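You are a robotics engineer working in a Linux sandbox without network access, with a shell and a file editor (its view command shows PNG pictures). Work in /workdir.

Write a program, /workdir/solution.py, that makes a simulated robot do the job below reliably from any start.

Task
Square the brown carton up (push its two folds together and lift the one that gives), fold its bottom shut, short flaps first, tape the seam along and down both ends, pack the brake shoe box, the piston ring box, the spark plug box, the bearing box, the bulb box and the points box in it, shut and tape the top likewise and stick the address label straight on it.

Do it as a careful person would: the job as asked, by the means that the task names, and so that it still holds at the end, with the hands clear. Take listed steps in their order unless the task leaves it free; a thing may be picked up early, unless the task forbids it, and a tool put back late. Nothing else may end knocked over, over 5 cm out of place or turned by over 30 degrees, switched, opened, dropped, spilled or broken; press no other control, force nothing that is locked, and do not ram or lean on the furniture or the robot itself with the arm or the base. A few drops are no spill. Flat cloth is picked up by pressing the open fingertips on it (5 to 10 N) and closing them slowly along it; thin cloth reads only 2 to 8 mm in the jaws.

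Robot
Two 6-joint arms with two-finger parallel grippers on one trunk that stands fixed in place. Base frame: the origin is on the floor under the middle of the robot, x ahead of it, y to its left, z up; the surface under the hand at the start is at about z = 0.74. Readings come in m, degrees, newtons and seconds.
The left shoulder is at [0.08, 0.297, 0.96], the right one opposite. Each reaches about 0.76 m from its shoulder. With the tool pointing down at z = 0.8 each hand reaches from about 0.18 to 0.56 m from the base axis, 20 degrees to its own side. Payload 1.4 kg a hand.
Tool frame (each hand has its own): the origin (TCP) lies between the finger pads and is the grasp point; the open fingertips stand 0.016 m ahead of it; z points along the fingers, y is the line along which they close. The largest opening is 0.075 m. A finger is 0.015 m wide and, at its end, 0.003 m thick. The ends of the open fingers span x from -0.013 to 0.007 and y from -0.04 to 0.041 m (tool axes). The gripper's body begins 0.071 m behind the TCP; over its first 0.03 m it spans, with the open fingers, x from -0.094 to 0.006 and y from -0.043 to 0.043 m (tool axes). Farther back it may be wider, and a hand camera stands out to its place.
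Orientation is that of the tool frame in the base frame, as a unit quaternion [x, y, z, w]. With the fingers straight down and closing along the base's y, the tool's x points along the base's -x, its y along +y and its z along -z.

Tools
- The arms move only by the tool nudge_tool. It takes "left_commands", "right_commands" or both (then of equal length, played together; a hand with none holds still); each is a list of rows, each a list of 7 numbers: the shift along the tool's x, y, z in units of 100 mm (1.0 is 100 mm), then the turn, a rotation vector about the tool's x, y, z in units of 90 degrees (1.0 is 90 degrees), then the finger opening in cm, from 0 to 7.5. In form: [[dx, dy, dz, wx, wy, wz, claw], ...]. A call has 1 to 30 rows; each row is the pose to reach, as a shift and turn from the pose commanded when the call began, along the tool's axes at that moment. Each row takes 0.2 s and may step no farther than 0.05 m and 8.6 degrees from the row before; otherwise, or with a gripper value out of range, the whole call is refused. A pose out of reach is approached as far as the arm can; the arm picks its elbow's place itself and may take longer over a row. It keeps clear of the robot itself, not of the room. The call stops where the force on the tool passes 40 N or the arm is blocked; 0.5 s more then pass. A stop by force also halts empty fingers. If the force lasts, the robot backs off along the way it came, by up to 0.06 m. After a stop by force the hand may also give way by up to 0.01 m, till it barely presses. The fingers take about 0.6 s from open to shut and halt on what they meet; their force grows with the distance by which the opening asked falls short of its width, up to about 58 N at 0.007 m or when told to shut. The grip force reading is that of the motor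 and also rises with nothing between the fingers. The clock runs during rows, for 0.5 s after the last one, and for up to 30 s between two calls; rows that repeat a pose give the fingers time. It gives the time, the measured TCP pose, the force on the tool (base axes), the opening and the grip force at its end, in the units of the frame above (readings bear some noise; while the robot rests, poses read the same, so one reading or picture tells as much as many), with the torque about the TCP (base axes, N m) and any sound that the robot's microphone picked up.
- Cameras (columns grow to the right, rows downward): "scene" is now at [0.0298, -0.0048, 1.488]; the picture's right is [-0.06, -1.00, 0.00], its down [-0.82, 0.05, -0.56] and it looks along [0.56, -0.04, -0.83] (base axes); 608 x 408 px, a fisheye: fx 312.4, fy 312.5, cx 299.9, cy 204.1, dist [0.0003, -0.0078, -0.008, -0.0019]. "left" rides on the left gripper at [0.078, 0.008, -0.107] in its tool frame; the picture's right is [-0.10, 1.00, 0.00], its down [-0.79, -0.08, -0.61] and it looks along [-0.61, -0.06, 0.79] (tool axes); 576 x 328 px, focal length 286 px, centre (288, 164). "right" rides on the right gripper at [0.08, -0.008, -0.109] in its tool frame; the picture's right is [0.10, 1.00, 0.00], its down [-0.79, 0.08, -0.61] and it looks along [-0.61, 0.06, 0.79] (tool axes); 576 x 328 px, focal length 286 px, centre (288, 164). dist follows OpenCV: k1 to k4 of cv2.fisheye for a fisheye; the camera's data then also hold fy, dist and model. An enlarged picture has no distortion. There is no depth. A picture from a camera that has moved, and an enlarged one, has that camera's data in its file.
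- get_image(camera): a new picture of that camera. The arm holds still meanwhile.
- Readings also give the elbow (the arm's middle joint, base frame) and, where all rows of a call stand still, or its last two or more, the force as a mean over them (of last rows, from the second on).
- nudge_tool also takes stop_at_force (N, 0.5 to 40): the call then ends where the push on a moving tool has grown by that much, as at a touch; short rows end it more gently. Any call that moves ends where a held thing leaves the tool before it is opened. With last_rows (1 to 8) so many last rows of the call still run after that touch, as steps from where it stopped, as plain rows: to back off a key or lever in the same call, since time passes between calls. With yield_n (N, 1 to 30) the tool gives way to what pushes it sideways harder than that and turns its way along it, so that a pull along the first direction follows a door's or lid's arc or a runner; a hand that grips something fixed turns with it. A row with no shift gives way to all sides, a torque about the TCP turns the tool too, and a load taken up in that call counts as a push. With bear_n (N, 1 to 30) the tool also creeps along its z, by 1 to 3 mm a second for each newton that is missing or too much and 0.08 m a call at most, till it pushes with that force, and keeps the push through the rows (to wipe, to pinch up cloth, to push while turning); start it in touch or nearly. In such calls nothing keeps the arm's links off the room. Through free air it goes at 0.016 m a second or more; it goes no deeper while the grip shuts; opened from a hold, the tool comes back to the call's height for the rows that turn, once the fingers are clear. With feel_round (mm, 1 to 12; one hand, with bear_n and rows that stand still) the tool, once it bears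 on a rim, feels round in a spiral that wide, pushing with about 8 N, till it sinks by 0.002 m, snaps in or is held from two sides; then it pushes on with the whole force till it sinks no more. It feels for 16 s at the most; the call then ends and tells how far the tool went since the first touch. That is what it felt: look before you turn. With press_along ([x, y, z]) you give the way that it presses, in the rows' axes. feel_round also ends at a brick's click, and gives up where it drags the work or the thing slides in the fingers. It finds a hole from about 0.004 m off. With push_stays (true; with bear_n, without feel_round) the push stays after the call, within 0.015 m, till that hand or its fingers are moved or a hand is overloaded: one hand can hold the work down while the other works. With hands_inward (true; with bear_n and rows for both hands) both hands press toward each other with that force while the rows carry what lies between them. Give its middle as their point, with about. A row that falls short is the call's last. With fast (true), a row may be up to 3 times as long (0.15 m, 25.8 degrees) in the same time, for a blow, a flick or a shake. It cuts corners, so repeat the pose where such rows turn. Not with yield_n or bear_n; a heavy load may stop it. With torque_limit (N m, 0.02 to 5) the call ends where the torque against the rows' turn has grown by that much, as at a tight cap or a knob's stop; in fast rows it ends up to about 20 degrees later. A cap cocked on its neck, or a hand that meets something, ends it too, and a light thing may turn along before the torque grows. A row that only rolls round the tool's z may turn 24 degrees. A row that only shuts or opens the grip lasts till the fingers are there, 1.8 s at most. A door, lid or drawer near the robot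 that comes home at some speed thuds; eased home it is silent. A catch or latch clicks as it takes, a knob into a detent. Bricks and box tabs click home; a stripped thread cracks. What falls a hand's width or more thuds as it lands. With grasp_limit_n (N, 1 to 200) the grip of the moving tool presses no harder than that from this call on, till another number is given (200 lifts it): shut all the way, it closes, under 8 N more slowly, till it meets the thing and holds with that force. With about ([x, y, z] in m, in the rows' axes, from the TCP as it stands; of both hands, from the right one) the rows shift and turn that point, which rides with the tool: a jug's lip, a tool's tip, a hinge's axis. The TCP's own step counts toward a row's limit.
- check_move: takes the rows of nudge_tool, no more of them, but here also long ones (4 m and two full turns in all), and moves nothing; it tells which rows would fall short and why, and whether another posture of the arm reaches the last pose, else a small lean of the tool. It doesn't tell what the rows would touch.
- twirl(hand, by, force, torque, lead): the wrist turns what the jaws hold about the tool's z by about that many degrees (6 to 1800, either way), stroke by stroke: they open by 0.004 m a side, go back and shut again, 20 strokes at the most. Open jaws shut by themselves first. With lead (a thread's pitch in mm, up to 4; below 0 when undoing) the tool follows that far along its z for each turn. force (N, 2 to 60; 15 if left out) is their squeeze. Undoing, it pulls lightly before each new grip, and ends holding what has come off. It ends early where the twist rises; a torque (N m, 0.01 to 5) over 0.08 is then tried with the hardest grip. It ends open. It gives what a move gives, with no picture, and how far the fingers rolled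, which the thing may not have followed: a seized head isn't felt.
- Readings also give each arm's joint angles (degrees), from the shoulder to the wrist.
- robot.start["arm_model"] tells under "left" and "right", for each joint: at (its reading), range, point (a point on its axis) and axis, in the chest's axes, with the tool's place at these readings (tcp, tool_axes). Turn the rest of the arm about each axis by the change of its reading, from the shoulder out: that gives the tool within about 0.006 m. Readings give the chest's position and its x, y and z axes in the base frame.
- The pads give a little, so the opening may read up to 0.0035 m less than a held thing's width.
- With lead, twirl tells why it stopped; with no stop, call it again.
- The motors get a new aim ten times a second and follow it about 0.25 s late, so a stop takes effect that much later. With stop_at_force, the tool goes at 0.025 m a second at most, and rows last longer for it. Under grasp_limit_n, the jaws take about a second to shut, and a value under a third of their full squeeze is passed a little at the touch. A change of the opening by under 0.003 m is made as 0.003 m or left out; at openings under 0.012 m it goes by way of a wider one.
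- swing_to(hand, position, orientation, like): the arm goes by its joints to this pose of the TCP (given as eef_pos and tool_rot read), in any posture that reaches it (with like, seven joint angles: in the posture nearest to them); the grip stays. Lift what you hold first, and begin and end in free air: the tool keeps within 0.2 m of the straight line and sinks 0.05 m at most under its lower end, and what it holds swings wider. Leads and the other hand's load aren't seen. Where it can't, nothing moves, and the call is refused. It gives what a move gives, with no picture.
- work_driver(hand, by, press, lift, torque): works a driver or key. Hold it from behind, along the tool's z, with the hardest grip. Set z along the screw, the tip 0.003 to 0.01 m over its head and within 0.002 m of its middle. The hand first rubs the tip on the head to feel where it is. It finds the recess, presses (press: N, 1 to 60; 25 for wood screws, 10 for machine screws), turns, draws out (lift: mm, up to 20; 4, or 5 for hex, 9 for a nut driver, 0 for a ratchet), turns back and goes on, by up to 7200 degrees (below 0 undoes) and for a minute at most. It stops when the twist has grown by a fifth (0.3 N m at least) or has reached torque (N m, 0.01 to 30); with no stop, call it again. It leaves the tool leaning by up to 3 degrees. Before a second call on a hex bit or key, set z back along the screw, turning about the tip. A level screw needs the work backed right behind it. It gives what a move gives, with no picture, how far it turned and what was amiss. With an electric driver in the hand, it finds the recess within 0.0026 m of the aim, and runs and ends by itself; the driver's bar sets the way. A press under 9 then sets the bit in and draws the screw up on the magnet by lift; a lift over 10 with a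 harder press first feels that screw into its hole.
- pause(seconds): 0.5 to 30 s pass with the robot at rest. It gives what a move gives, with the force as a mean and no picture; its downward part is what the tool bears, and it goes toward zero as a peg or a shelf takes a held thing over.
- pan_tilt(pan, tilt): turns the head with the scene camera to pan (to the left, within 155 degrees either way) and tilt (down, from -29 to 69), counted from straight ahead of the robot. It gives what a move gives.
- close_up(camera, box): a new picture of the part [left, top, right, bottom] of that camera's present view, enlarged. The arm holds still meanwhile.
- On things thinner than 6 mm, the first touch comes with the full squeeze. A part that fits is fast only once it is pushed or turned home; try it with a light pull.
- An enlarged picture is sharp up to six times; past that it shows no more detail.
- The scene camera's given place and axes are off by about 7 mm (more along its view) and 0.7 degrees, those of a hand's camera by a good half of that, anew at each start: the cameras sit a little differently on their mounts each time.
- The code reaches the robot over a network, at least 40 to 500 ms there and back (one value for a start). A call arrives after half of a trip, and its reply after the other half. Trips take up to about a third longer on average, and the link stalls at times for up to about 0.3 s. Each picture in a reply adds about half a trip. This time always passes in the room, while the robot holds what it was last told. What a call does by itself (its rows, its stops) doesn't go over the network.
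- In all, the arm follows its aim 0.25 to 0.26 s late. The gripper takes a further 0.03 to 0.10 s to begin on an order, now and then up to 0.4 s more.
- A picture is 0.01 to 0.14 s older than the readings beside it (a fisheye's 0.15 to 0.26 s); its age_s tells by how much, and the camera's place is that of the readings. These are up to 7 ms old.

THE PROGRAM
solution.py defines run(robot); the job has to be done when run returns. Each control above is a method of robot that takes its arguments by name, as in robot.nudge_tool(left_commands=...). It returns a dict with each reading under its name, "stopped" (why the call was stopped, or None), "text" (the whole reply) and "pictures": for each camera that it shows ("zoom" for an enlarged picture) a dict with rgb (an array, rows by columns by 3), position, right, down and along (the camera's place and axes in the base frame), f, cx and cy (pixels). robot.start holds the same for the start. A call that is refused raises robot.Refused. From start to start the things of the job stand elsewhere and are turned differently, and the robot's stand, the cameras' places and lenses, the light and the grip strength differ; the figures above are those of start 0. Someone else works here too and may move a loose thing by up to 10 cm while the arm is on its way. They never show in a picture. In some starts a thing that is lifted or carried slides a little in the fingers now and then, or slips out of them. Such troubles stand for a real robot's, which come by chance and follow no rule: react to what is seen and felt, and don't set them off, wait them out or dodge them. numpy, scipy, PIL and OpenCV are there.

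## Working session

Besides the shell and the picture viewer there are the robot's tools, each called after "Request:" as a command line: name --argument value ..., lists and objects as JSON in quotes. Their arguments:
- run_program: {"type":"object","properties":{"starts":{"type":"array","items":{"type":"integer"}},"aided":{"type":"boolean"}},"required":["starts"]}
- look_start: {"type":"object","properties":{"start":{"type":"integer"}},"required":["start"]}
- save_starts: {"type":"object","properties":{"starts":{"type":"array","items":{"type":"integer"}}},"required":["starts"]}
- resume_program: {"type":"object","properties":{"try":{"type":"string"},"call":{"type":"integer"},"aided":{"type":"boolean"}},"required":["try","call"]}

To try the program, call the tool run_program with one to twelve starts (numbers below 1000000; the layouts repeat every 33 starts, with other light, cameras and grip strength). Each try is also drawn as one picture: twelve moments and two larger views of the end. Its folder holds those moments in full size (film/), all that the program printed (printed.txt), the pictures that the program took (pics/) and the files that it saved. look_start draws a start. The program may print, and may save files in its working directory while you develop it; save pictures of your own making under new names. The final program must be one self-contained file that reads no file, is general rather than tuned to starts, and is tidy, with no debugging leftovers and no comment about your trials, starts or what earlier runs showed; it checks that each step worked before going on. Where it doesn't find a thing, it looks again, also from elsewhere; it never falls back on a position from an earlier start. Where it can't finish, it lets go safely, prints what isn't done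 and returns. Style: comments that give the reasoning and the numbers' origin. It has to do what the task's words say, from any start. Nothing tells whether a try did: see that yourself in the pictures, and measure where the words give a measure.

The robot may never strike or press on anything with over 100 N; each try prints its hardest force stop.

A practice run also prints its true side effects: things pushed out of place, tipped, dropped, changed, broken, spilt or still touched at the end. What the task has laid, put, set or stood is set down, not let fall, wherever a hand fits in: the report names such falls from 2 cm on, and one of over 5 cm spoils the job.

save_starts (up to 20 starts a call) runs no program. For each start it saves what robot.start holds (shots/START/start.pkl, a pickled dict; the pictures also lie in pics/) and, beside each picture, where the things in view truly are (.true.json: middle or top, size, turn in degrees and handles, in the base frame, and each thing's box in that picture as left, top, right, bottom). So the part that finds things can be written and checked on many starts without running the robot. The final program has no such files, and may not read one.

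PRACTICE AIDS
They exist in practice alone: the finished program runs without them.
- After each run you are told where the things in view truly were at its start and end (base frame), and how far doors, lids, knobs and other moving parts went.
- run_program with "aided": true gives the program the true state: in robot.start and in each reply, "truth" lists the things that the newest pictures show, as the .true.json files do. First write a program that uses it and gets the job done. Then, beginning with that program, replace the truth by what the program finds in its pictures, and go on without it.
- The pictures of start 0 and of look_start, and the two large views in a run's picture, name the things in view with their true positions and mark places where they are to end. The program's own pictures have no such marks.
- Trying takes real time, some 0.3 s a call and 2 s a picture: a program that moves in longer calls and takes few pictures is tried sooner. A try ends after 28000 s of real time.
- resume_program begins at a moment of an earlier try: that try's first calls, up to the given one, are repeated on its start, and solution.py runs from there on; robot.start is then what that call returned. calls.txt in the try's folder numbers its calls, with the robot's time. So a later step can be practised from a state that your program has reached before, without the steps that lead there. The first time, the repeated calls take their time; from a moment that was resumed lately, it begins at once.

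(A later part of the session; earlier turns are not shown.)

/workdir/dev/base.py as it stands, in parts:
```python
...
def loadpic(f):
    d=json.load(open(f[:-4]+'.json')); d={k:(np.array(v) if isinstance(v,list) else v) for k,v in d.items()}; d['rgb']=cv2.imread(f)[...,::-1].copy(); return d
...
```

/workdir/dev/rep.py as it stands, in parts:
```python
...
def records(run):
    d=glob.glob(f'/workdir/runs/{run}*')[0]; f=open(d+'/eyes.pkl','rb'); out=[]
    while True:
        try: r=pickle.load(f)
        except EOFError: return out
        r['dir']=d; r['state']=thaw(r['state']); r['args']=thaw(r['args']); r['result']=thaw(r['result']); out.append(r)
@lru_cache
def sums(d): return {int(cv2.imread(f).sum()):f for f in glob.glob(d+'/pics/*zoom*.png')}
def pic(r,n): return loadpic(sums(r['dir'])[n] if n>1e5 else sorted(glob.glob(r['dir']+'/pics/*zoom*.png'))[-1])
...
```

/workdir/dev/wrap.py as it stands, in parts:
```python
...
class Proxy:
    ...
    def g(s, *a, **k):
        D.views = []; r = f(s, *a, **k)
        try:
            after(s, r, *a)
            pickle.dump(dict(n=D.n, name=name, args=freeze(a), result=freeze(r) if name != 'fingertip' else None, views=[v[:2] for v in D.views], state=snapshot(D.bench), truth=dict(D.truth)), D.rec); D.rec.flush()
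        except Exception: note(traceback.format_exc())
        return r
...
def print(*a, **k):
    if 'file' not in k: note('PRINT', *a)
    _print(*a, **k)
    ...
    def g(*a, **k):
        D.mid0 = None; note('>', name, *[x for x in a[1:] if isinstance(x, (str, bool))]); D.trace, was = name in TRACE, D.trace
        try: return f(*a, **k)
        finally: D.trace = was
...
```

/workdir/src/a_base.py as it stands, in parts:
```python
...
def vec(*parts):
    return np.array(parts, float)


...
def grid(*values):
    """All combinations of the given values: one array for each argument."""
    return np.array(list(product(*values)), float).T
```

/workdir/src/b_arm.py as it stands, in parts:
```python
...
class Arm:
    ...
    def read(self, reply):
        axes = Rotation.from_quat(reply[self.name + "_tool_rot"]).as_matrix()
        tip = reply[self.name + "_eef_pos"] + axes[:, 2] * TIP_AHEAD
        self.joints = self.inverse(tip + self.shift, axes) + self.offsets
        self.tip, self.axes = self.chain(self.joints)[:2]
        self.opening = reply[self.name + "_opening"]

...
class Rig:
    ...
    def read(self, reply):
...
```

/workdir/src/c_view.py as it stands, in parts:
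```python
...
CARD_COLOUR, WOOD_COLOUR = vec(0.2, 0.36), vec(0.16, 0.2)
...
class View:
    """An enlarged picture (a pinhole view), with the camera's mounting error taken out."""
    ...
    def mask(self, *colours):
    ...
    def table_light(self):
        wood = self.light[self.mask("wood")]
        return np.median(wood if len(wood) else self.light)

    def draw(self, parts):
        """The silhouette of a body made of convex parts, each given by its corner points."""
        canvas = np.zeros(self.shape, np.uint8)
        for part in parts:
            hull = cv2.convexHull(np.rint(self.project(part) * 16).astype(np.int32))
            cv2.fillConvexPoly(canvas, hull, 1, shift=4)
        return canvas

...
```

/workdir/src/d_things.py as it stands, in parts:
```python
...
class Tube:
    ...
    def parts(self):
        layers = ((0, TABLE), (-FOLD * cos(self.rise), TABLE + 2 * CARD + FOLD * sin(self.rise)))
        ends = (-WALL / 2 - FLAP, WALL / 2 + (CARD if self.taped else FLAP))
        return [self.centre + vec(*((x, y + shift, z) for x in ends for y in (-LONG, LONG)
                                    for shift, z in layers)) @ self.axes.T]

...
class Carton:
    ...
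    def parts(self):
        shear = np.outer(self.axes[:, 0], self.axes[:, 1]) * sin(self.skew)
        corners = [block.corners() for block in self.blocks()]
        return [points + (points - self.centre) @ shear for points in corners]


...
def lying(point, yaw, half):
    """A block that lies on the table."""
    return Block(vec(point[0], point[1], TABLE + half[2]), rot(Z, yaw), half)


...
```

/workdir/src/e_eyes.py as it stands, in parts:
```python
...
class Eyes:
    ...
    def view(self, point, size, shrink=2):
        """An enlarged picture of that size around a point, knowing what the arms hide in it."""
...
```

```bash
cd /workdir; grep -n '"grey"\|glare' src/*.py; cat src/e_eyes.py | sed -n 1,316p
```

```text
src/c_view.py:9:    "grey": ((-0.12, 0.1), (-0.11, 0.17)),
src/c_view.py:27:        self.glare = rgb[..., 0] > 243  # the red is cut off there, and with it log(R/G)
src/c_view.py:64:                found |= self.glare & (self.chroma[..., 1] > 0.2) & (self.chroma[..., 1] < high[1])
src/c_view.py:75:        return np.where(self.glare & self.mask("card"), 1, likeness)
src/d_things.py:13:    "bulb box": ("grey", vec(0.07, 0.04, 0.038)),
src/e_eyes.py:95:                             (view.light, view.mask("wood"), view.mask("grey")))
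src/e_eyes.py:151:                view.hidden |= view.mask("grey") & (view.draw(guesses[0].parts()) > 0)
src/e_eyes.py:155:            view.hidden |= (view.glare | binary_fill_holes(binary_closing(card, iterations=2))) & ~card
src/e_eyes.py:195:        """Whether the seam is redder than the card beside it, all along. Even where it glares, the
src/e_eyes.py:210:        if colour in ("orange", "yellow"):  # glare on their tops gives them the carton's colour
src/e_eyes.py:243:            colour = "card" if isinstance(thing, (Tube, Carton)) else "grey"
src/e_eyes.py:320:        paper = view.mask("grey") & (view.draw(self.card.parts()) == 0)
# ------------------------------------------------------------------------------------------ sight

HEAD_TILT = 55  # from here the whole table is in view
STATION = 1.1  # this job has so much of the table, from the wall; beyond lie another job's parts
BRIGHT_COLOURS = ("blue", "green", "red", "orange", "yellow")
# The last 0.04 of the shut fingers in tool axes: a wedge, measured in enlarged pictures.
FINGERS = vec(*((x, side * y, z) for z, back, y in ((0, -0.0047, 0.0013), (-0.04, -0.0363, 0.0085))
                for x in (back, 0.007) for side in (-1, 1)))


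def long_way(points):
    """The bearing, within 90 degrees of straight ahead, along which the points spread most."""
    return wrap(bearing(np.linalg.eigh(np.cov(points[:, :2].T))[1][:, 1]), 180)


def top_agrees(view, carton):
    """Lying or standing, the carton has much the same outline. But an open top is as dark as the
    table, card is brighter by 0.4 or more in the logarithm, and a taped seam is orange."""
    corners = np.vstack(carton.parts())
    strip = grid(np.linspace(-0.02, 0.02, 8), np.linspace(-0.07, 0.07, 16), [0]).T @ carton.axes.T
    points = corners.mean(0) * FLAT + corners[:, 2].max() * Z + strip[None]
    shut = np.median(view.sample(view.light, points)) > view.table_light() + 0.25
    if shut and view.sample(view.mask("orange", "yellow"), points).mean() < 0.2:
        return isinstance(carton, Tube)
    return isinstance(carton, Carton) and carton.taped == shut


class Eyes:
    """Finds things with the head camera."""

    def __init__(self, rig):
        self.rig = rig
        self.mount, self.cast = np.zeros(6), np.zeros(2)
        self.pan = self.head = self.edge = self.wall = self.card = None

    def turn(self, pan):
        if pan != self.pan:
            self.rig.read(self.rig.robot.pan_tilt(pan=pan, tilt=HEAD_TILT))
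            self.pan = pan
            self.head = self.rig.robot.get_image(camera="scene")["pictures"]["scene"]

    def seek(self, what, find, *args):
        """What find(*args) finds, if need be with the head turned to either side."""
        for pan in (0, 20, -20):
            self.turn(pan)
            if found := find(*args):
                self.turn(0)
                return found
        self.turn(0)
        raise Trouble(f"{what} is not to be seen")

    def view(self, point, size, shrink=2):
        """An enlarged picture of that size around a point, knowing what the arms hide in it."""
        head = self.head
        ray = point - head["position"]
        aside = vec(ray @ head["right"], ray @ head["down"])
        angle = np.arctan2(norm(aside), ray @ head["along"])  # a fisheye's radius grows with it
        radius = min(size / 2 * head["f"] / norm(ray), 200)
        limits = head["rgb"].shape[1::-1]
        pixel = np.clip(vec(head["cx"], head["cy"]) + head["f"] * angle * unit(aside),
                        radius, vec(*limits) - radius)
        box = np.r_[pixel - radius, pixel + radius].astype(int).tolist()
        reply = self.rig.read(self.rig.robot.close_up(camera="scene", box=box))
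        view = View(reply["pictures"]["zoom"], self.mount, self.cast, shrink)
        for arm in self.rig.arms:
            body = view.cover(arm.spheres(arm.joints, arm.opening), 0.025)
            view.hidden |= body & ~view.mask("card", "wood", *BRIGHT_COLOURS)
        return view

    def balance(self):
        """Find the camera's colour cast: at first as that which gives most pixels the colours of
        the table and the carton, and then more exactly from the carton alone."""
        view = self.view(vec(0.45, 0, TABLE), 0.8)
        table = view.chroma[view.draw(lying((0.46, 0.08), 0, vec(0.16, 0.4, 0)).parts()) > 0][::10]
        casts = grid(*[np.arange(-0.15, 0.155, 0.01)] * 2).T
        wood, card = ((cdist(casts + colour, table) < 0.04).sum(1)
                      for colour in (WOOD_COLOUR, CARD_COLOUR))
        cast = casts[np.argmax(wood * card)]
        for _ in range(4):
            self.cast = self.cast + cast
            view.chroma -= cast
            patches = view.patches(view.mask("card") & (view.light > view.table_light()), 0.002)
            if not patches:
                return False
            columns, rows = max(patches, key=len).T
            cast = np.median(view.chroma[rows, columns], 0) - CARD_COLOUR
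        return True

    def room(self):
        """Find the table's near edge, its right end (a wall) and the standing instruction card."""
        view = self.view(vec(0.45, -0.15, TABLE), 1.0, shrink=1)
        xs, ys = np.arange(0.12, 0.9, 0.002), np.arange(-0.7, 0.4, 0.004)
        points = grid(xs, ys, [TABLE]).T.reshape(len(xs), len(ys), 3)
        light, wood, grey = (view.sample(image, points) for image in
                             (view.light, view.mask("wood"), view.mask("grey")))
        # The floor is wooden too, but the table's edge shows as a step in brightness all along.
        counted = (wood[4:] > 0) & (abs(ys) < 0.4)
        step = np.ma.median(np.ma.array(light[4:] - light[:-4], mask=~counted), 1).filled(0)
        step[(xs[4:] > 0.42) | (counted.sum(1) < 50)] = 0
        self.edge = edge = xs[np.flatnonzero(step > 0.6 * step.max()).max()]
        front = (xs > edge + 0.01) & (xs < edge + 0.09)
        self.wall = ys[np.flatnonzero(wood[front].mean(0) > 0.6).min()]
        # The card is the only grey thing on the table that is over 0.2 wide.
        grey[xs < edge + 0.3] = grey[xs > edge + 0.58] = grey[:, ys < self.wall + 0.2] = 0
        wide = cv2.morphologyEx(grey, cv2.MORPH_CLOSE, np.ones((5, 9)))
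        wide = cv2.morphologyEx(wide, cv2.MORPH_OPEN, np.ones((3, 51)), borderValue=0)
        rows, columns = np.nonzero(wide)
        if not len(rows):
            return False
        foot = columns[rows < rows.min() + 12]
        ends = ys[foot.min()], ys[foot.max()]
        self.card = lying((xs[rows.min()] + 0.1, np.mean(ends)), 0, vec(0.1, np.ptp(ends) / 2, 0.17))
        return True

    def exposure(self, arm, q):
        """How far the line of sight to the fingertips passes from the rest of the arm."""
        tip, body = arm.chain(q)[0][..., None, :], arm.spheres(q, 0)[..., FINGER_SPHERES:, :]
        sight = unit(self.head["position"] - tip)
        return (norm(np.cross(body[..., :3] - tip, sight)) - body[..., 3]).min(-1)

    def fingertip(self, arm):
        """The shut fingertips against the table or the carton: a view and their pixel, or None."""
        if self.exposure(arm, arm.joints) < 0.03:  # the body's corner would be taken for them
            return None
        view = self.view(arm.tip, 0.13, shrink=1)
        grey = np.clip((0.2 - view.chroma.sum(-1)) / 0.1, -1, 1)  # wood has 0.35, the fingers 0
        wedge = FINGERS @ arm.axes.T

        def tip(p):
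            return arm.tip + view.axes[:, :2] @ p

        def around(p):
            return grey * view.cover(np.r_[tip(p), 0][None], 0.022)

        # Uncalibrated, camera and arm together may be 3 cm off, so a coarse search comes first.
        shift = max(grid(*[np.linspace(-0.03, 0.03, 13)] * 2).T,
                    key=lambda p: (around(p) * (view.draw([tip(p) + wedge]) - 0.5)).sum())
        for _ in range(2):
            weights = around(shift)
            shift, score = view.fit(weights, lambda p: [tip(p) + wedge], shift, (0.002, 0.002))
        seen = weights.clip(0).sum()
        return (view, view.project(tip(shift))) if score > 0.9 * seen > 0 else None

    def carton(self, guesses, others=()):
        """The carton, as whichever of the guesses explains the picture best once fitted to it."""
        tumbled = type(guesses[0]) is not type(guesses[-1])
        for size in (0.56, 0.9):
            view = self.view(guesses[0].blocks()[0].centre + 0.02 * Z, size)
            view.hidden |= (view.draw(others) > 0) | view.mask(*BRIGHT_COLOURS)  # tape, boxes
            if guesses[0].taped:  # it may bear the label
                view.hidden |= view.mask("grey") & (view.draw(guesses[0].parts()) > 0)
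            likeness = view.likeness_to_card()
            card = (likeness > 0) & ~view.hidden
            # What the card encloses is its dark inside, the boxes in it or the label.
            view.hidden |= (view.glare | binary_fill_holes(binary_closing(card, iterations=2))) & ~card
            weights = np.where(view.hidden, 0, likeness)
            patches = view.patches(card, 0.0035)
            if not patches:
                continue

            def fitted(guess, rank):
                prior = np.r_[0, 0, 0, 2e-4, [3e-4] * 4][:len(guess.scales)]
                p, score = view.fit(weights, lambda p: guess.having(p).parts(), guess.numbers(),
                                    guess.scales, prior)
                shape = view.draw(guess.having(p).parts())
                area = sum(weights[rows, columns].sum() for columns, rows in map(np.transpose, patches)
                           if len(rows) > 0.2 * shape.sum() or shape[rows, columns].mean() > 0.3)
                quality = score / max(area, (weights * shape).clip(0).sum(), 1)
                quality -= 0.1 * (tumbled and not top_agrees(view, guess.having(p)))
                return quality - 0.008 * rank, guess.having(p)  # a near tie goes to the likelier

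            found = [fitted(guess, rank) for rank, guess in enumerate(guesses)]
            # If it has moved, or may have been turned over, start also from where the colour is.
            if max(f[0] for f in found) < 0.95 or tumbled:
                for (rank, guess), turn in product(enumerate(guesses), (0, -30, 30)):
                    pixels = np.argwhere(view.draw(guess.parts()))[:, ::-1].mean(0)
                    now, before = view.locate(vec(np.vstack(patches).mean(0), pixels), TABLE + 0.08)
                    found.append(fitted(replace(guess, centre=guess.centre + now - before,
                                                yaw=guess.yaw + turn), rank))
            quality, best = max(found, key=lambda f: f[0])
            if quality > 0.9:
                return best
        return None

    def short_flaps_down(self, carton):
        """For the left flap and the right. The outline doesn't tell, as the camera sees them nearly
        edge on. Shut, they are brighter than the gap between them, by 0.5 or more in the logarithm."""
        view = self.view(carton.at(0, 0, 0), 0.4)
        square = grid(np.linspace(0, 0.06, 8), np.linspace(-0.015, 0.015, 8), [0]).T @ carton.axes.T
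        points = vec(*(carton.at(0, along, -CARD) + square for along in (0, 0.07, -0.07)))
        light = np.median(view.sample(view.light, points), 1)
        return (light[1:] > light[0] + 0.2) & (view.sample(view.mask("card"), points[1:]).mean(1) > 0.6)

    def seam_taped(self, carton):
        """Whether the seam is redder than the card beside it, all along. Even where it glares, the
        tape has 0.07 more in log(R/G)."""
        view = self.view(carton.at(0, 0, 0), 0.4)
        line = carton.at(0, 0, CARD) + np.linspace(-0.09, 0.09, 10)[:, None] * carton.axes[:, 1]
        seam, beside = (
            np.median([view.sample(view.chroma[..., 0], line[None] + side * x * carton.axes[:, 0])
                       for side, x in product((-1, 1), across)], 0)
            for across in ((0.002, 0.007, 0.012), (0.045, 0.05, 0.055)))
        return (seam > beside + 0.035).all()

    def fit_box(self, view, name, guess, in_sight=0.15):
        """A box fitted near a guess, and how well it stands out from the table around it; that
        counts only if such a share of it is in sight."""
        colour = BOXES[name][0]
        foreign = view.mask("wood", "card", *(c for c in BRIGHT_COLOURS if c != colour))
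        if colour in ("orange", "yellow"):  # glare on their tops gives them the carton's colour
            foreign &= ~(view.mask("card") & (view.light > view.table_light() + 0.1))
        foreign = cv2.morphologyEx(foreign.astype(np.uint8), cv2.MORPH_OPEN,
                                   view.brush(guess.centre, 0.004))  # print is not table
        weights = (1.0 - 2 * foreign) * ~view.hidden
        p, _ = view.fit(weights, lambda p: [lying(p, p[2], guess.half).corners()],
                        np.r_[guess.centre[:2], yaw_of(guess)], (0.006, 0.006, 10), prior=1e-4)
        box = lying(p, p[2], guess.half)
        outline = view.draw([box.corners()]) > 0
        around = view.draw([replace(box, half=box.half + 0.006).corners()]) > 0
        inside, around = outline & ~view.hidden, around & ~outline & ~view.hidden
        if (inside.sum() <= in_sight * outline.sum() or not around.any()
                or view.mask(colour)[inside].mean() < 0.12):
            return 0, box
        return weights[inside].mean() - weights[around].clip(0).mean(), box

    def box_in(self, view, name):
        """The best of the patches that have a box's colour, fitted."""
        colour, size = BOXES[name]
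        found = [(0, None)]
        for patch in view.patches(view.mask(colour) & ~view.hidden, 0.0003, most=0.012):
            points = view.locate(patch, TABLE + 0.7 * size[2])
            middle = points.mean(0)
            if (-0.01 < middle[0] - self.edge < 0.55 and middle[1] < self.wall + STATION
                    and self.card.gap(np.r_[middle, 0]) > 0):
                guesses = [lying(middle, long_way(points) + turn, size / 2) for turn in (0, 45, 90)]
                found += [self.fit_box(view, name, guess, in_sight=0.55) for guess in guesses]
        return max(found, key=lambda f: f[0])

    def beside(self, others, point, size):
        """A view in which the carton and the white parts of other things count as hidden."""
        view = self.view(point, size)
        for thing in (self.card, *others):
            colour = "card" if isinstance(thing, (Tube, Carton)) else "grey"
            view.hidden |= view.mask(colour) & (cv2.dilate(view.draw(thing.parts()), None) > 0)
        return view

    def box(self, name, guess, others):
        """A box on the table near where it was, or None."""
        quality, box = self.fit_box(self.beside(others, guess.centre, 0.22), name, guess)
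        if quality < 0.75:
            quality, box = self.box_in(self.beside(others, guess.centre, 0.42), name)
            if quality > 0.6:
                quality, box = self.fit_box(self.beside(others, box.centre, 0.22), name, box)
        return box if quality > 0.6 else None

    def boxes(self, names, others):
        """Those of the named boxes that lie anywhere on the table."""
        views = [self.beside(others, vec(0.5, y, TABLE), 0.6) for y in (0.38, 0.05)]
        found = {}
        for name in names:
            quality, box = max((self.box_in(view, name) for view in views), key=lambda f: f[0])
            if quality > 0.55 and (box := self.box(name, box, others)):
                found[name] = box
        return found

    def gun(self, near):
        """The gun lying on the table. Its roll is the widest patch of red and orange."""
        view = self.view(near, 0.56)
        colour = view.mask("red", "orange")
        depth = cv2.distanceTransform(cv2.dilate(colour.astype(np.uint8), np.ones((3, 3))),
                                      cv2.DIST_L2, 3)
        roll = view.locate(vec(*np.unravel_index(depth.argmax(), depth.shape)[::-1]), Gun.HEIGHT)
        weights = np.where(view.hidden, 0, 2.0 * colour - 1)

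        def posed(p):
            return Gun(vec(p[0], p[1], Gun.HEIGHT) - rot(Z, p[2]) @ Gun.ROLL, rot(Z, p[2]))

        yaw = max(range(-180, 180, 5),
                  key=lambda a: (weights * view.draw(posed((*roll[:2], a)).parts())).sum())
        p, score = view.fit(weights, lambda p: posed(p).parts(), (*roll[:2], yaw), (0.005, 0.005, 3))
        area = view.draw(posed(p).parts())
        return posed(p) if score > max(0.8 * area[~view.hidden].sum(), 0.25 * area.sum()) else None

    def held_gun(self, arm, held):
        """The gun in the hand, in tool axes. It may have swivelled between the pads, and the
        wrist's error shifts it along the seam; its height is known best, and is left as it is.
        What counts is the roller, so only the tape that runs to it is fitted."""
        def posed(p):
            axes = held.axes @ rot(Y, p[1])
            return Gun(held.at(Gun.GRIP + p[0] * Y) - axes @ Gun.GRIP, axes)

        def band(p):
            return [arm.tip + posed(p).band() @ arm.axes.T]

        view = self.view(arm.contact(), 0.24)
        weights = 2.0 * view.mask("orange") - 1
        p = max(grid([0], range(-24, 25, 3)).T, key=lambda p: (weights * view.draw(band(p))).sum())
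        for radius in (0.07, 0.045):
            near = view.cover(np.r_[arm.tip + arm.axes @ posed(p).at(Gun.ROLLER), 0][None], radius)
            p, score = view.fit(weights * near, band, p, (0.005, 2), 2e-3)
        return posed(p) if score > 0.6 * view.draw(band(p))[near].sum() else None

    def clutter(self, known):
        """Blocks round whatever else lies on the left part of the table."""
        view = self.view(vec(0.45, 0.45, TABLE), 0.8)
        own = cv2.dilate(view.draw([part for thing in known for part in thing.parts()]),
                         view.brush(vec(0.45, 0.45, TABLE), 0.025))
        xs, ys = np.arange(self.edge + 0.02, self.edge + 0.45, 0.004), np.arange(0.3, 0.75, 0.004)
        points = grid(xs, ys, [TABLE]).T.reshape(len(xs), len(ys), 3)
        other = view.sample(~(view.mask("wood") | view.hidden | (own > 0)), points).astype(np.uint8)
        other = cv2.dilate(cv2.erode(other, np.ones((2, 2))), np.ones((5, 5)))
        count, labels = cv2.connectedComponents(other)
        ends = [(points[labels == k].min(0), points[labels == k].max(0)) for k in range(1, count)
                if (labels == k).sum() > 60]
        return [lying((low + high) / 2, 0, (high - low) / 2 + 0.025 * Z) for low, high in ends]
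```

```bash
cd /workdir/dev; cat > s_.py <<'E'
exec(open('rep.py').read())
import os
seen=set()
for d in sorted(glob.glob('/workdir/runs/1[12]*')):
    run=os.path.basename(d); s=run.split('start')[1]
    if s in seen or not os.path.exists(d+'/eyes.pkl'): continue
    try: rs=records(run)
    except Exception as e: continue
    if not rs or rs[0]['n']>10: continue
    seen.add(s)
    print(s,[r['name'] for r in rs[:2]],np.round(rs[3]['state']['eyes']['cast'],2),end=' | ')
E
python s_.py; ls /workdir/runs | wc -l; df -h /workdir | tail -1
```

```text
33 ['carton', 'label'] [-0.01 -0.04] | 36 ['carton', 'label'] [ 0.   -0.02] | 37 ['carton', 'label'] [-0.06 -0.07] | 41 ['carton', 'label'] [-0.1  -0.11] | 42 ['carton', 'label'] [-0.   -0.03] | 47 ['carton', 'label'] [ 0.01 -0.02] | 52 ['carton', 'label'] [-0.03 -0.05] | 44 ['carton', 'label'] [-0.01 -0.04] | 48 ['carton', 'label'] [ 0.02 -0.02] | 46 ['carton', 'label'] [-0.04 -0.05] | 49 ['carton', 'label'] [-0.02 -0.07] | 51 ['carton', 'label'] [-0.02 -0.06] | 53 ['carton', 'label'] [ 0.04 -0.03] | 54 ['carton', 'label'] [ 0.04 -0.04] | 55 ['carton', 'label'] [ 0.01 -0.  ] | 57 ['carton', 'label'] [-0.02 -0.05] | 58 ['carton', 'label'] [-0.02 -0.06] | 59 ['carton', 'label'] [-0.02 -0.07] | 60 ['carton', 'label'] [-0.04 -0.04] | 61 ['carton', 'label'] [ 0.04 -0.01] | 62 ['carton', 'label'] [-0.01 -0.05] | 63 ['carton', 'label'] [-0.03 -0.03] | 64 ['carton', 'label'] [ 0.   -0.02] | 65 ['carton', 'label'] [-0.   -0.06] | 66 ['carton', 'label'] [-0.09 -0.05] | 67 ['carton', 'label'] [-0.01 -0.02] | 68 ['carton', 'label'] [-0.02 -0.06] | 69 ['carton', 'label'] [-0.01 -0.06] | 70 ['carton', 'label'] [-0.03 -0.05] | 71 ['carton', 'label'] [ 0.01 -0.02] | 72 ['carton', 'label'] [-0.2  -0.19] | 73 ['carton', 'label'] [ 0.01 -0.03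] | 76 ['carton', 'label'] [-0.03 -0.06] | 217
/dev/vda        252G  9.0G   73G  12% /
```

```bash
cd /workdir/dev; ls; grep -l "shots" *.py; ls ../shots | wc -l
```

```text
base.py
bl.py
boxes.py
crop.py
dry.py
e1.py
e2.py
e3.py
e4.py
e5.py
e6.py
e7.py
e_.py
ed.py
f1.py
f2.py
g1.py
g2.py
g3.py
g4.py
g5.py
g6.py
g7.py
geo.py
gun0.py
h1.py
h2.py
h3.py
hg.py
k1.py
k2.py
k3.py
k4.py
k5.py
k6.py
kin.py
l
last.py
last_.py
lay.py
lg.sh
lib0.py
lib1.py
look.py
m
mk.py
mk.sh
mont.py
ov.py
plan.py
q.py
redo.py
rep.py
s_.py
stands.json
t1.py
t10.py
t11.py
t12.py
t13.py
t14.py
t15.py
t16.py
t17.py
t18.py
t19.py
t2.py
t20.py
t21.py
t22.py
t23.py
t24.py
t25.py
t26.py
t27.py
t28.py
t29.py
t3.py
t4.py
t5.py
t6.py
t7.py
t8.py
t9.py
tips.py
tp.py
tr
tu
v1.py
vis.py
wrap.py
x1.py
x2.py
x3.py
x_t.py
x_t2.py
xt.py
kin.py
lay.py
t11.py
t26.py
t8.py
53
```

```bash
cd /workdir; cat src/f_bench.py
```

```text
# ------------------------------------------------------------------------------------------ bench

# High and to the sides, where the arms hide nothing on the table.
REST = {"left": vec(-15, 0, 80, 45, 90, 0), "right": vec(0, 0, 80, 45, 90, 0)}
# Whatever lies about on the table unnoticed stays below this layer.
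CLUTTER = Block(vec(0.6, 0, TABLE), np.eye(3), vec(0.42, 1, 0.035))


class Bench:
    """The robot at the table, and what it knows of the things on it."""

    def __init__(self, robot):
        self.rig = Rig(robot)
        self.left, self.right = self.arms = self.rig.arms
        self.eyes = Eyes(self.rig)
        self.fixtures = [wall_at(-0.385)]  # until the wall is seen: just beyond the right shoulder
        self.items = {}  # the gun and the boxes by name, while they lie on the table
        self.carton = self.label = self.feeder = None
        self.spot = self.gun_home = None

    def loose(self, *without):
        return [thing for thing in (self.carton, self.feeder, *self.items.values())
                if thing and not any(thing is other for other in without)]

    def things(self, *without):
        return self.fixtures + [block for thing in self.loose(*without) for block in thing.blocks()]

    def boxes(self):
        return [name for name in BOXES if name in self.items]

    def go(self, goals):
        self.rig.travel(goals, self.things() + [CLUTTER])

    def rest(self, *arms):
        self.go({arm: Goal(*arm.chain(REST[arm.name])[:2]) for arm in arms or self.arms})

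    def ease(self, arm, tips, axes, things, opening):
        """How easy poses are to take: 1 with 8 degrees left in each joint and 6 mm of room."""
        q = arm.inverse(tips, axes)
        ease = slack(q) / 8
        if (ok := ease > 0).any():
            ease[ok] = np.minimum(ease[ok], self.rig.clearance(arm, q[ok], things, opening) / 0.006)
        return ease

    def ease_from_above(self, arm, tips, axes, things, opening):
        return np.minimum(*(self.ease(arm, tips + up * Z, axes, things, opening) for up in (0, 0.06)))

    def glance_at_carton(self, *guesses):
        others = [part for thing in self.items.values() for part in thing.parts()]
        return self.eyes.carton(guesses or [self.carton], others)

    def see_carton(self, *guesses):
        self.carton = self.eyes.seek("the carton", self.glance_at_carton, *guesses)
        return self.carton

    def glance(self, name):
        """The gun or a box near where it was, or None."""
        thing = self.items.get(name)
        if name == GUN:
            return self.eyes.gun(thing.origin)
        return thing and self.eyes.box(name, thing, self.loose(thing))

    def see(self, name):
        def find():
            others = self.loose(self.items.get(name))
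            return self.glance(name) or name != GUN and self.eyes.boxes([name], others).get(name)

        self.items[name] = self.eyes.seek("the " + name, find)
        return self.items[name]

    def approach(self, goals):
        """Bring the hands next to the carton, and make sure that it is still there."""
        before = self.carton
        self.go(goals)
        self.rig.settle(*goals)
        seen = self.glance_at_carton()
        if not seen or shifted(before, seen):  # or else the hands hide it
            self.rest(*goals)
            if shifted(before, self.see_carton()):
                raise Trouble("the carton has moved")
            self.carton = before
            self.go(goals)
            self.rig.settle(*goals)

    def descend(self, arm, name, goal):
        """Bring a hand down to the gun or a box, having made sure that it is still there."""
        rig, before = self.rig, self.items[name]
        period = 360 if name == GUN else 90
        self.go({arm: goal.moved(0.07 * Z)})
        seen = self.glance(name)
        if not seen or shifted(before, seen, 0.009, 10, period):  # or else the hand hides it
            self.rest(arm)
            if shifted(before, self.see(name), 0.004, 5, period):
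                raise Trouble(f"the {name} has moved")
            self.go({arm: goal.moved(0.07 * Z)})
        # If the hand does not get down, a finger stands on the thing; so it tries to either side.
        for aside in (0, 0.007, -0.007, 0.013, -0.013):
            there = goal.moved(aside * goal.axes[:, 1])
            rig.move({arm: there.moved(0.04 * Z)}, step=0.015)
            rig.settle(arm)
            for _ in range(3):
                rig.move({arm: there}, step=0.008, hold=1)
                if arm.correct() < 0.002:
                    break
            if arm.tip[2] < there.tip[2] + 0.006:
                return
            arm.trim = np.zeros(3)
            rig.move({arm: there.moved(0.04 * Z)}, step=0.015)
        raise Trouble(f"the hand does not get down to the {name}")

    def lift(self, arm, load, force):
        """Shut the jaws on a thing and lift it."""
        jaws = arm.aim.jaws
        self.rig.grip([arm], force)
        arm.load = load
        if not arm.holds():
            self.let_go(arm, jaws)
            raise Trouble(f"the {load.name} is not in the hand")
        del self.items[load.name]
        self.rig.move({arm: arm.aim.moved(0.075 * Z)}, step=0.012)
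        self.check_hold(arm)

    def lost(self, arm):
        """Whether the gun or box has left the hand. The search for it starts where it lay."""
        if arm.load and arm.load.source and not arm.holds():
            self.items[arm.load.name], arm.load = arm.load.source, None
            return True
        return False

    def check_hold(self, arm):
        name = arm.load.name
        if self.lost(arm):
            raise Trouble(f"the {name} has slipped out of the hand")

    def let_go(self, arm, opening):
        if norm(arm.tip - arm.aim.tip) > 0.015:  # an arm that is held up would spring ahead
            arm.trim = np.zeros(3)
            self.rig.move({arm: Goal(arm.tip, arm.axes)}, hold=2)
        self.rig.release([arm], opening)
        arm.load = None

    def put_down(self, arm, place):
        rig, load, goal = self.rig, arm.load, arm.holding(place)
        self.go({arm: goal.moved(0.07 * Z)})
        self.check_hold(arm)
        rig.move({arm: goal.moved(0.025 * Z)}, step=0.015)
        rig.settle(arm)
        rig.move({arm: goal.moved(0.002 * Z)}, step=0.006, hold=1)
        arm.load = replace(load, weight=0)  # the hand sinks until the table bears the thing
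        rig.move({arm: goal.moved(-0.002 * Z)}, hold=1)
        self.let_go(arm, min(WIDE, load.width + 0.026))
        self.items[load.name] = place
        rig.move({arm: arm.aim.moved(0.08 * Z)})

    def back_off(self):
        """Stop pushing, draw the hands away, put back what they hold, and go to rest."""
        rig = self.rig
        for arm in self.arms:
            arm.trim = np.zeros(3)
        with suppress(Trouble):
            rig.move({arm: Goal(arm.tip, arm.axes) for arm in self.arms}, hold=2)
        for arm in self.arms:
            self.lost(arm)
            if not arm.load and arm.opening > arm.aim.jaws + 0.002:  # it has hold of the carton
                self.let_go(arm, arm.opening + 0.025)
        for arm, _ in product(self.arms, range(6)):
            if rig.clearance(arm, arm.joints, self.things()) < 0.015:
                with suppress(Trouble):
                    rig.move({arm: arm.aim.moved(0.02 * (Z - arm.axes[:, 2]))}, step=0.01)
        for arm in self.arms:
            if not arm.load:
                with suppress(Trouble):  # it may get through once the other one is out of its way
                    self.rest(arm)
        for arm in self.arms:
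            if arm.load and arm.load.source:
                self.carton = self.glance_at_carton() or self.carton
                self.put_down(arm, arm.load.source)
        self.rest()
        if rig.adrift:
            for arm in self.arms:
                rig.anchor(arm)
        rig.adrift = False

    def attempt(self, action, *args, tries=5):
        """Do action(bench, *args); after trouble, back off and begin it anew."""
        troubled = False
        for left in reversed(range(tries)):
            try:
                if troubled:
                    self.back_off()
                return action(self, *args)
            except (Trouble, self.rig.robot.Refused) as trouble:
                if not left:
                    raise Trouble(trouble) from trouble
                print(f"{trouble}; trying again")
                troubled = True


def survey(bench):
    """Find everything. Where to look first follows from the table's near edge and its right end."""
    eyes = bench.eyes
    eyes.seek("the carton", eyes.balance)
    eyes.seek("the instruction card", eyes.room)
    corner = vec(eyes.edge, eyes.wall, 0)
    bench.see_carton(bench.carton or Tube(corner + vec(0.15, 0.58, 0), 0, 0))
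    bench.label = eyes.seek("the label", eyes.label, corner + vec(0.33, 0.1, 0), LABEL_HEIGHT, 0.5)
    bench.feeder = feeder_of(bench.label)
    bench.items = eyes.boxes(BOXES, [bench.carton])
    bench.items[GUN] = eyes.seek("the tape gun", eyes.gun, corner + vec(0.22, 0.22, Gun.HEIGHT))
    for name in BOXES.keys() - bench.items.keys():
        bench.see(name)
    bench.fixtures = [wall_at(eyes.wall), eyes.card, *eyes.clutter(bench.loose())]
    # Both arms work best at x = 0.41 straight ahead; the carton has to stay on the table as it
    # is turned there, and clear of the gun.
    bench.spot = vec(max(0.41, eyes.edge + 0.105), max(0.03, beside_gun(bench) + 0.16), 0)


def beside_gun(bench):
    return max(block.corners()[:, 1].max() for block in bench.items[GUN].blocks())


def touch_table(bench, arm, axes):
    """Set the shut fingertips on a free part of the table; False if there is none in reach."""
    tips = grid(np.arange(max(bench.eyes.edge + 0.03, 0.3), 0.66, 0.02),
                np.arange(-0.42, 0.43, 0.02), [TABLE + 0.04]).T
    # Judged 4 cm higher, things and all, so that the table itself does not count. Until now the
    # hand's place is in doubt by 1.5 cm.
    things = [Block(thing.centre + 0.04 * Z, thing.axes, thing.half + 0.008) for thing in bench.things()]
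    ease = np.minimum(bench.ease(arm, tips, axes, things, 0) / 4,
                      slack(arm.inverse(tips - 0.06 * Z, axes)) / 15)
    best = np.argmax(np.minimum(ease, 1) - 0.5 * norm(tips[:, :2] - (0.42, 0.1 * arm.side)))
    if ease[best] < 0.7:
        return False
    bench.go({arm: Goal(tips[best] + 0.02 * Z, axes, 0)})
    # The last 26 mm are left to a push, of 5 to 10 N. Aimed straight down instead, fingertips that
    # stick to the table would wedge with up to 40 N.
    low = Goal(tips[best] - 0.032 * Z, axes, 0)
    give = arm.command(low).tip[2] - arm.command(replace(low, push=-Z)).tip[2]
    bench.rig.move({arm: low.moved(0.012 * Z)}, step=0.012)
    bench.rig.move({arm: [replace(low, push=-force * Z) for force in
                          np.linspace(0, 0.026 / max(give, 0.0025), 6)]}, step=0.005, hold=2)
    return True


def hold_out(bench, arm, near):
    """Hold the shut fingers nearly upright near a place, in plain sight against the bare table or
    the carton; False if that can't be done."""
    camera = bench.eyes.head["position"]
    x, y, tilt, roll = grid(*[np.arange(-0.09, 0.1, 0.03)] * 2, (0, 12, 24), range(-90, 91, 20))
    tips = near + np.c_[x, y, 0 * x]
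    axes = tilted(-110 * arm.side, tilt, roll - 110 * arm.side)
    behind = np.c_[lerp(camera, tips, (camera[2] - TABLE) / (camera[2] - near[2])), 0 * x + 0.05]
    bare = np.min([thing.gap(behind) for thing in bench.things(bench.carton)], 0) > 0
    good = (bare & (behind[:, 0] > bench.eyes.edge + 0.05)
            & (bench.eyes.exposure(arm, arm.inverse(tips, axes)) > 0.04)
            & (bench.ease(arm, tips, axes, bench.things(), 0) > 2.5))
    if good.any():
        best = np.argmax(good - np.hypot(x, y) - 0.003 * tilt - 0.0002 * abs(roll))
        bench.go({arm: Goal(tips[best], axes[best], 0)})
    return good.any()


def calibrate(bench):
    """Bring the head camera and both arms into agreement with each other and with the table.

    Each hand shows its fingertips to the camera in several postures, and touches the table in
    some. Least squares then gives the camera's mounting error and each arm's joint offsets.
    """
    rig, eyes = bench.rig, bench.eyes
    sights, touches = [], []

    def show(arm):
        if seen := eyes.fingertip(arm):
            sights.append((arm, arm.joints, *seen))

    for arm in bench.arms:
        side = arm.side
        for towards, tilt, roll in ((-20, 10, 0), (-90, 48, -60), (-10, 36, 0)):
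            if touch_table(bench, arm, tilted(towards * side, tilt, roll * side)):
                touches.append((arm, arm.joints))
                show(arm)
                rig.move({arm: arm.aim.moved(0.08 * Z)})
        for aside in (0.3, 0.06):
            if hold_out(bench, arm, vec(0.39, aside * side, 0.86)):
                show(arm)
        for along, height, tilt, roll in ((0.1, 0.84, 50, -130), (-0.04, 0.86, 55, -40),
                                          (0.06, 0.98, 55, -100)):
            # On the line from the camera to the carton, the fingers stand out against it.
            behind = bench.carton.at(-0.03, along * side - 0.075, TABLE)
            tip = lerp(behind, eyes.head["position"],
                       (height - TABLE) / (eyes.head["position"][2] - TABLE))
            bench.go({arm: Goal(tip, tilted(-80 * side, tilt, roll * side), 0)})
            show(arm)
        bench.rest(arm)

    def misfit(x):
        """In standard deviations: 1 mm for a measurement, and for the unknowns what the robot's
        description leads one to expect. Only the first wrist joint is off by whole degrees."""
        eyes.mount = x[:6] * vec(0.005, 0.005, 0.007, 0.45, 0.45, 0.45)
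        for arm, p in zip(bench.arms, x[6:].reshape(2, 8)):
            arm.calibrate(np.r_[p[:5] * vec(0.4, 0.4, 0.4, 3, 1), 0], p[5:] * 0.002)
        errors = []
        for arm, q, view, pixel in sights:
            view.remount(eyes.mount)
            tip = arm.chain(q)[0]
            errors += list((view.project(tip) - pixel) / view.scale(tip))
        for arm, q in touches:
            tip, axes, _, _ = arm.chain(q)
            errors.append(tip[2] + (FINGERS @ axes[2]).min() - TABLE)
        return np.r_[np.array(errors) / 0.001, x]

    if min(sum(sight[0] is arm for sight in sights) for arm in bench.arms) < 3:
        raise Trouble("the fingertips were not seen often enough")
    misfit(least_squares(misfit, np.zeros(22), loss="soft_l1", f_scale=2).x)


def get_ready(bench):
    bench.rest()
    survey(bench)
    calibrate(bench)
    survey(bench)
```

```bash
cd /workdir/dev; cat > s_.py <<'E'
exec(open('rep.py').read())
import os,time
def bal(pic,R):
    cast0=np.zeros(2); view=View(pic,np.zeros(6),cast0)
    table = view.chroma[view.draw(lying((0.46, 0.08), 0, vec(0.16, 0.4, 0)).parts()) > 0][::10]
    casts = grid(*[np.arange(-R, R+.005, 0.01)] * 2).T
    wood, card = ((cdist(casts + colour, table) < 0.04).sum(1) for colour in (WOOD_COLOUR, CARD_COLOUR))
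    cast = casts[np.argmax(wood * card)]
    for _ in range(4):
        cast0 = cast0 + cast
        view.chroma -= cast
        patches = view.patches(view.mask("card") & (view.light > view.table_light()), 0.002)
        if not patches: return vec(9,9)
        columns, rows = max(patches, key=len).T
        cast = np.median(view.chroma[rows, columns], 0) - CARD_COLOUR
    return cast0
seen=set(); bad=[0,0]; n=0
for d in sorted(glob.glob('/workdir/runs/1[12]*')):
    run=os.path.basename(d); s=run.split('start')[1]
    if s in seen or not os.path.exists(d+'/eyes.pkl'): continue
    try: rs=records(run)
    except Exception as e: continue
    if not rs or rs[0]['n']>10: continue
    seen.add(s); true=rs[0]['state']['eyes']['cast']
    p=loadpic(sorted(glob.glob(d+'/pics/*zoom*.png'))[0])
    for want in (true,vec(-.22,-.22),vec(.15,.15),vec(-.2,0),vec(0,-.2),vec(.2,.25)):
        e=want-true; g=np.exp(vec(e[0],0,-e[1])); g/=g.max()
        q=dict(p,rgb=np.clip((p['rgb']+4.)*g-4,0,255).astype(np.uint8))
        r=[abs(bal(q,R)-want).max()>.02 for R in (.15,.26)]
        n+=1; bad=np.add(bad,r)
        if r[1]: print(s,want,bal(q,.26))
print(n,bad)
E
time python s_.py
```

```text
198 [52  0]
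real	0m19.642s
user	0m19.132s
sys	0m0.965s
```

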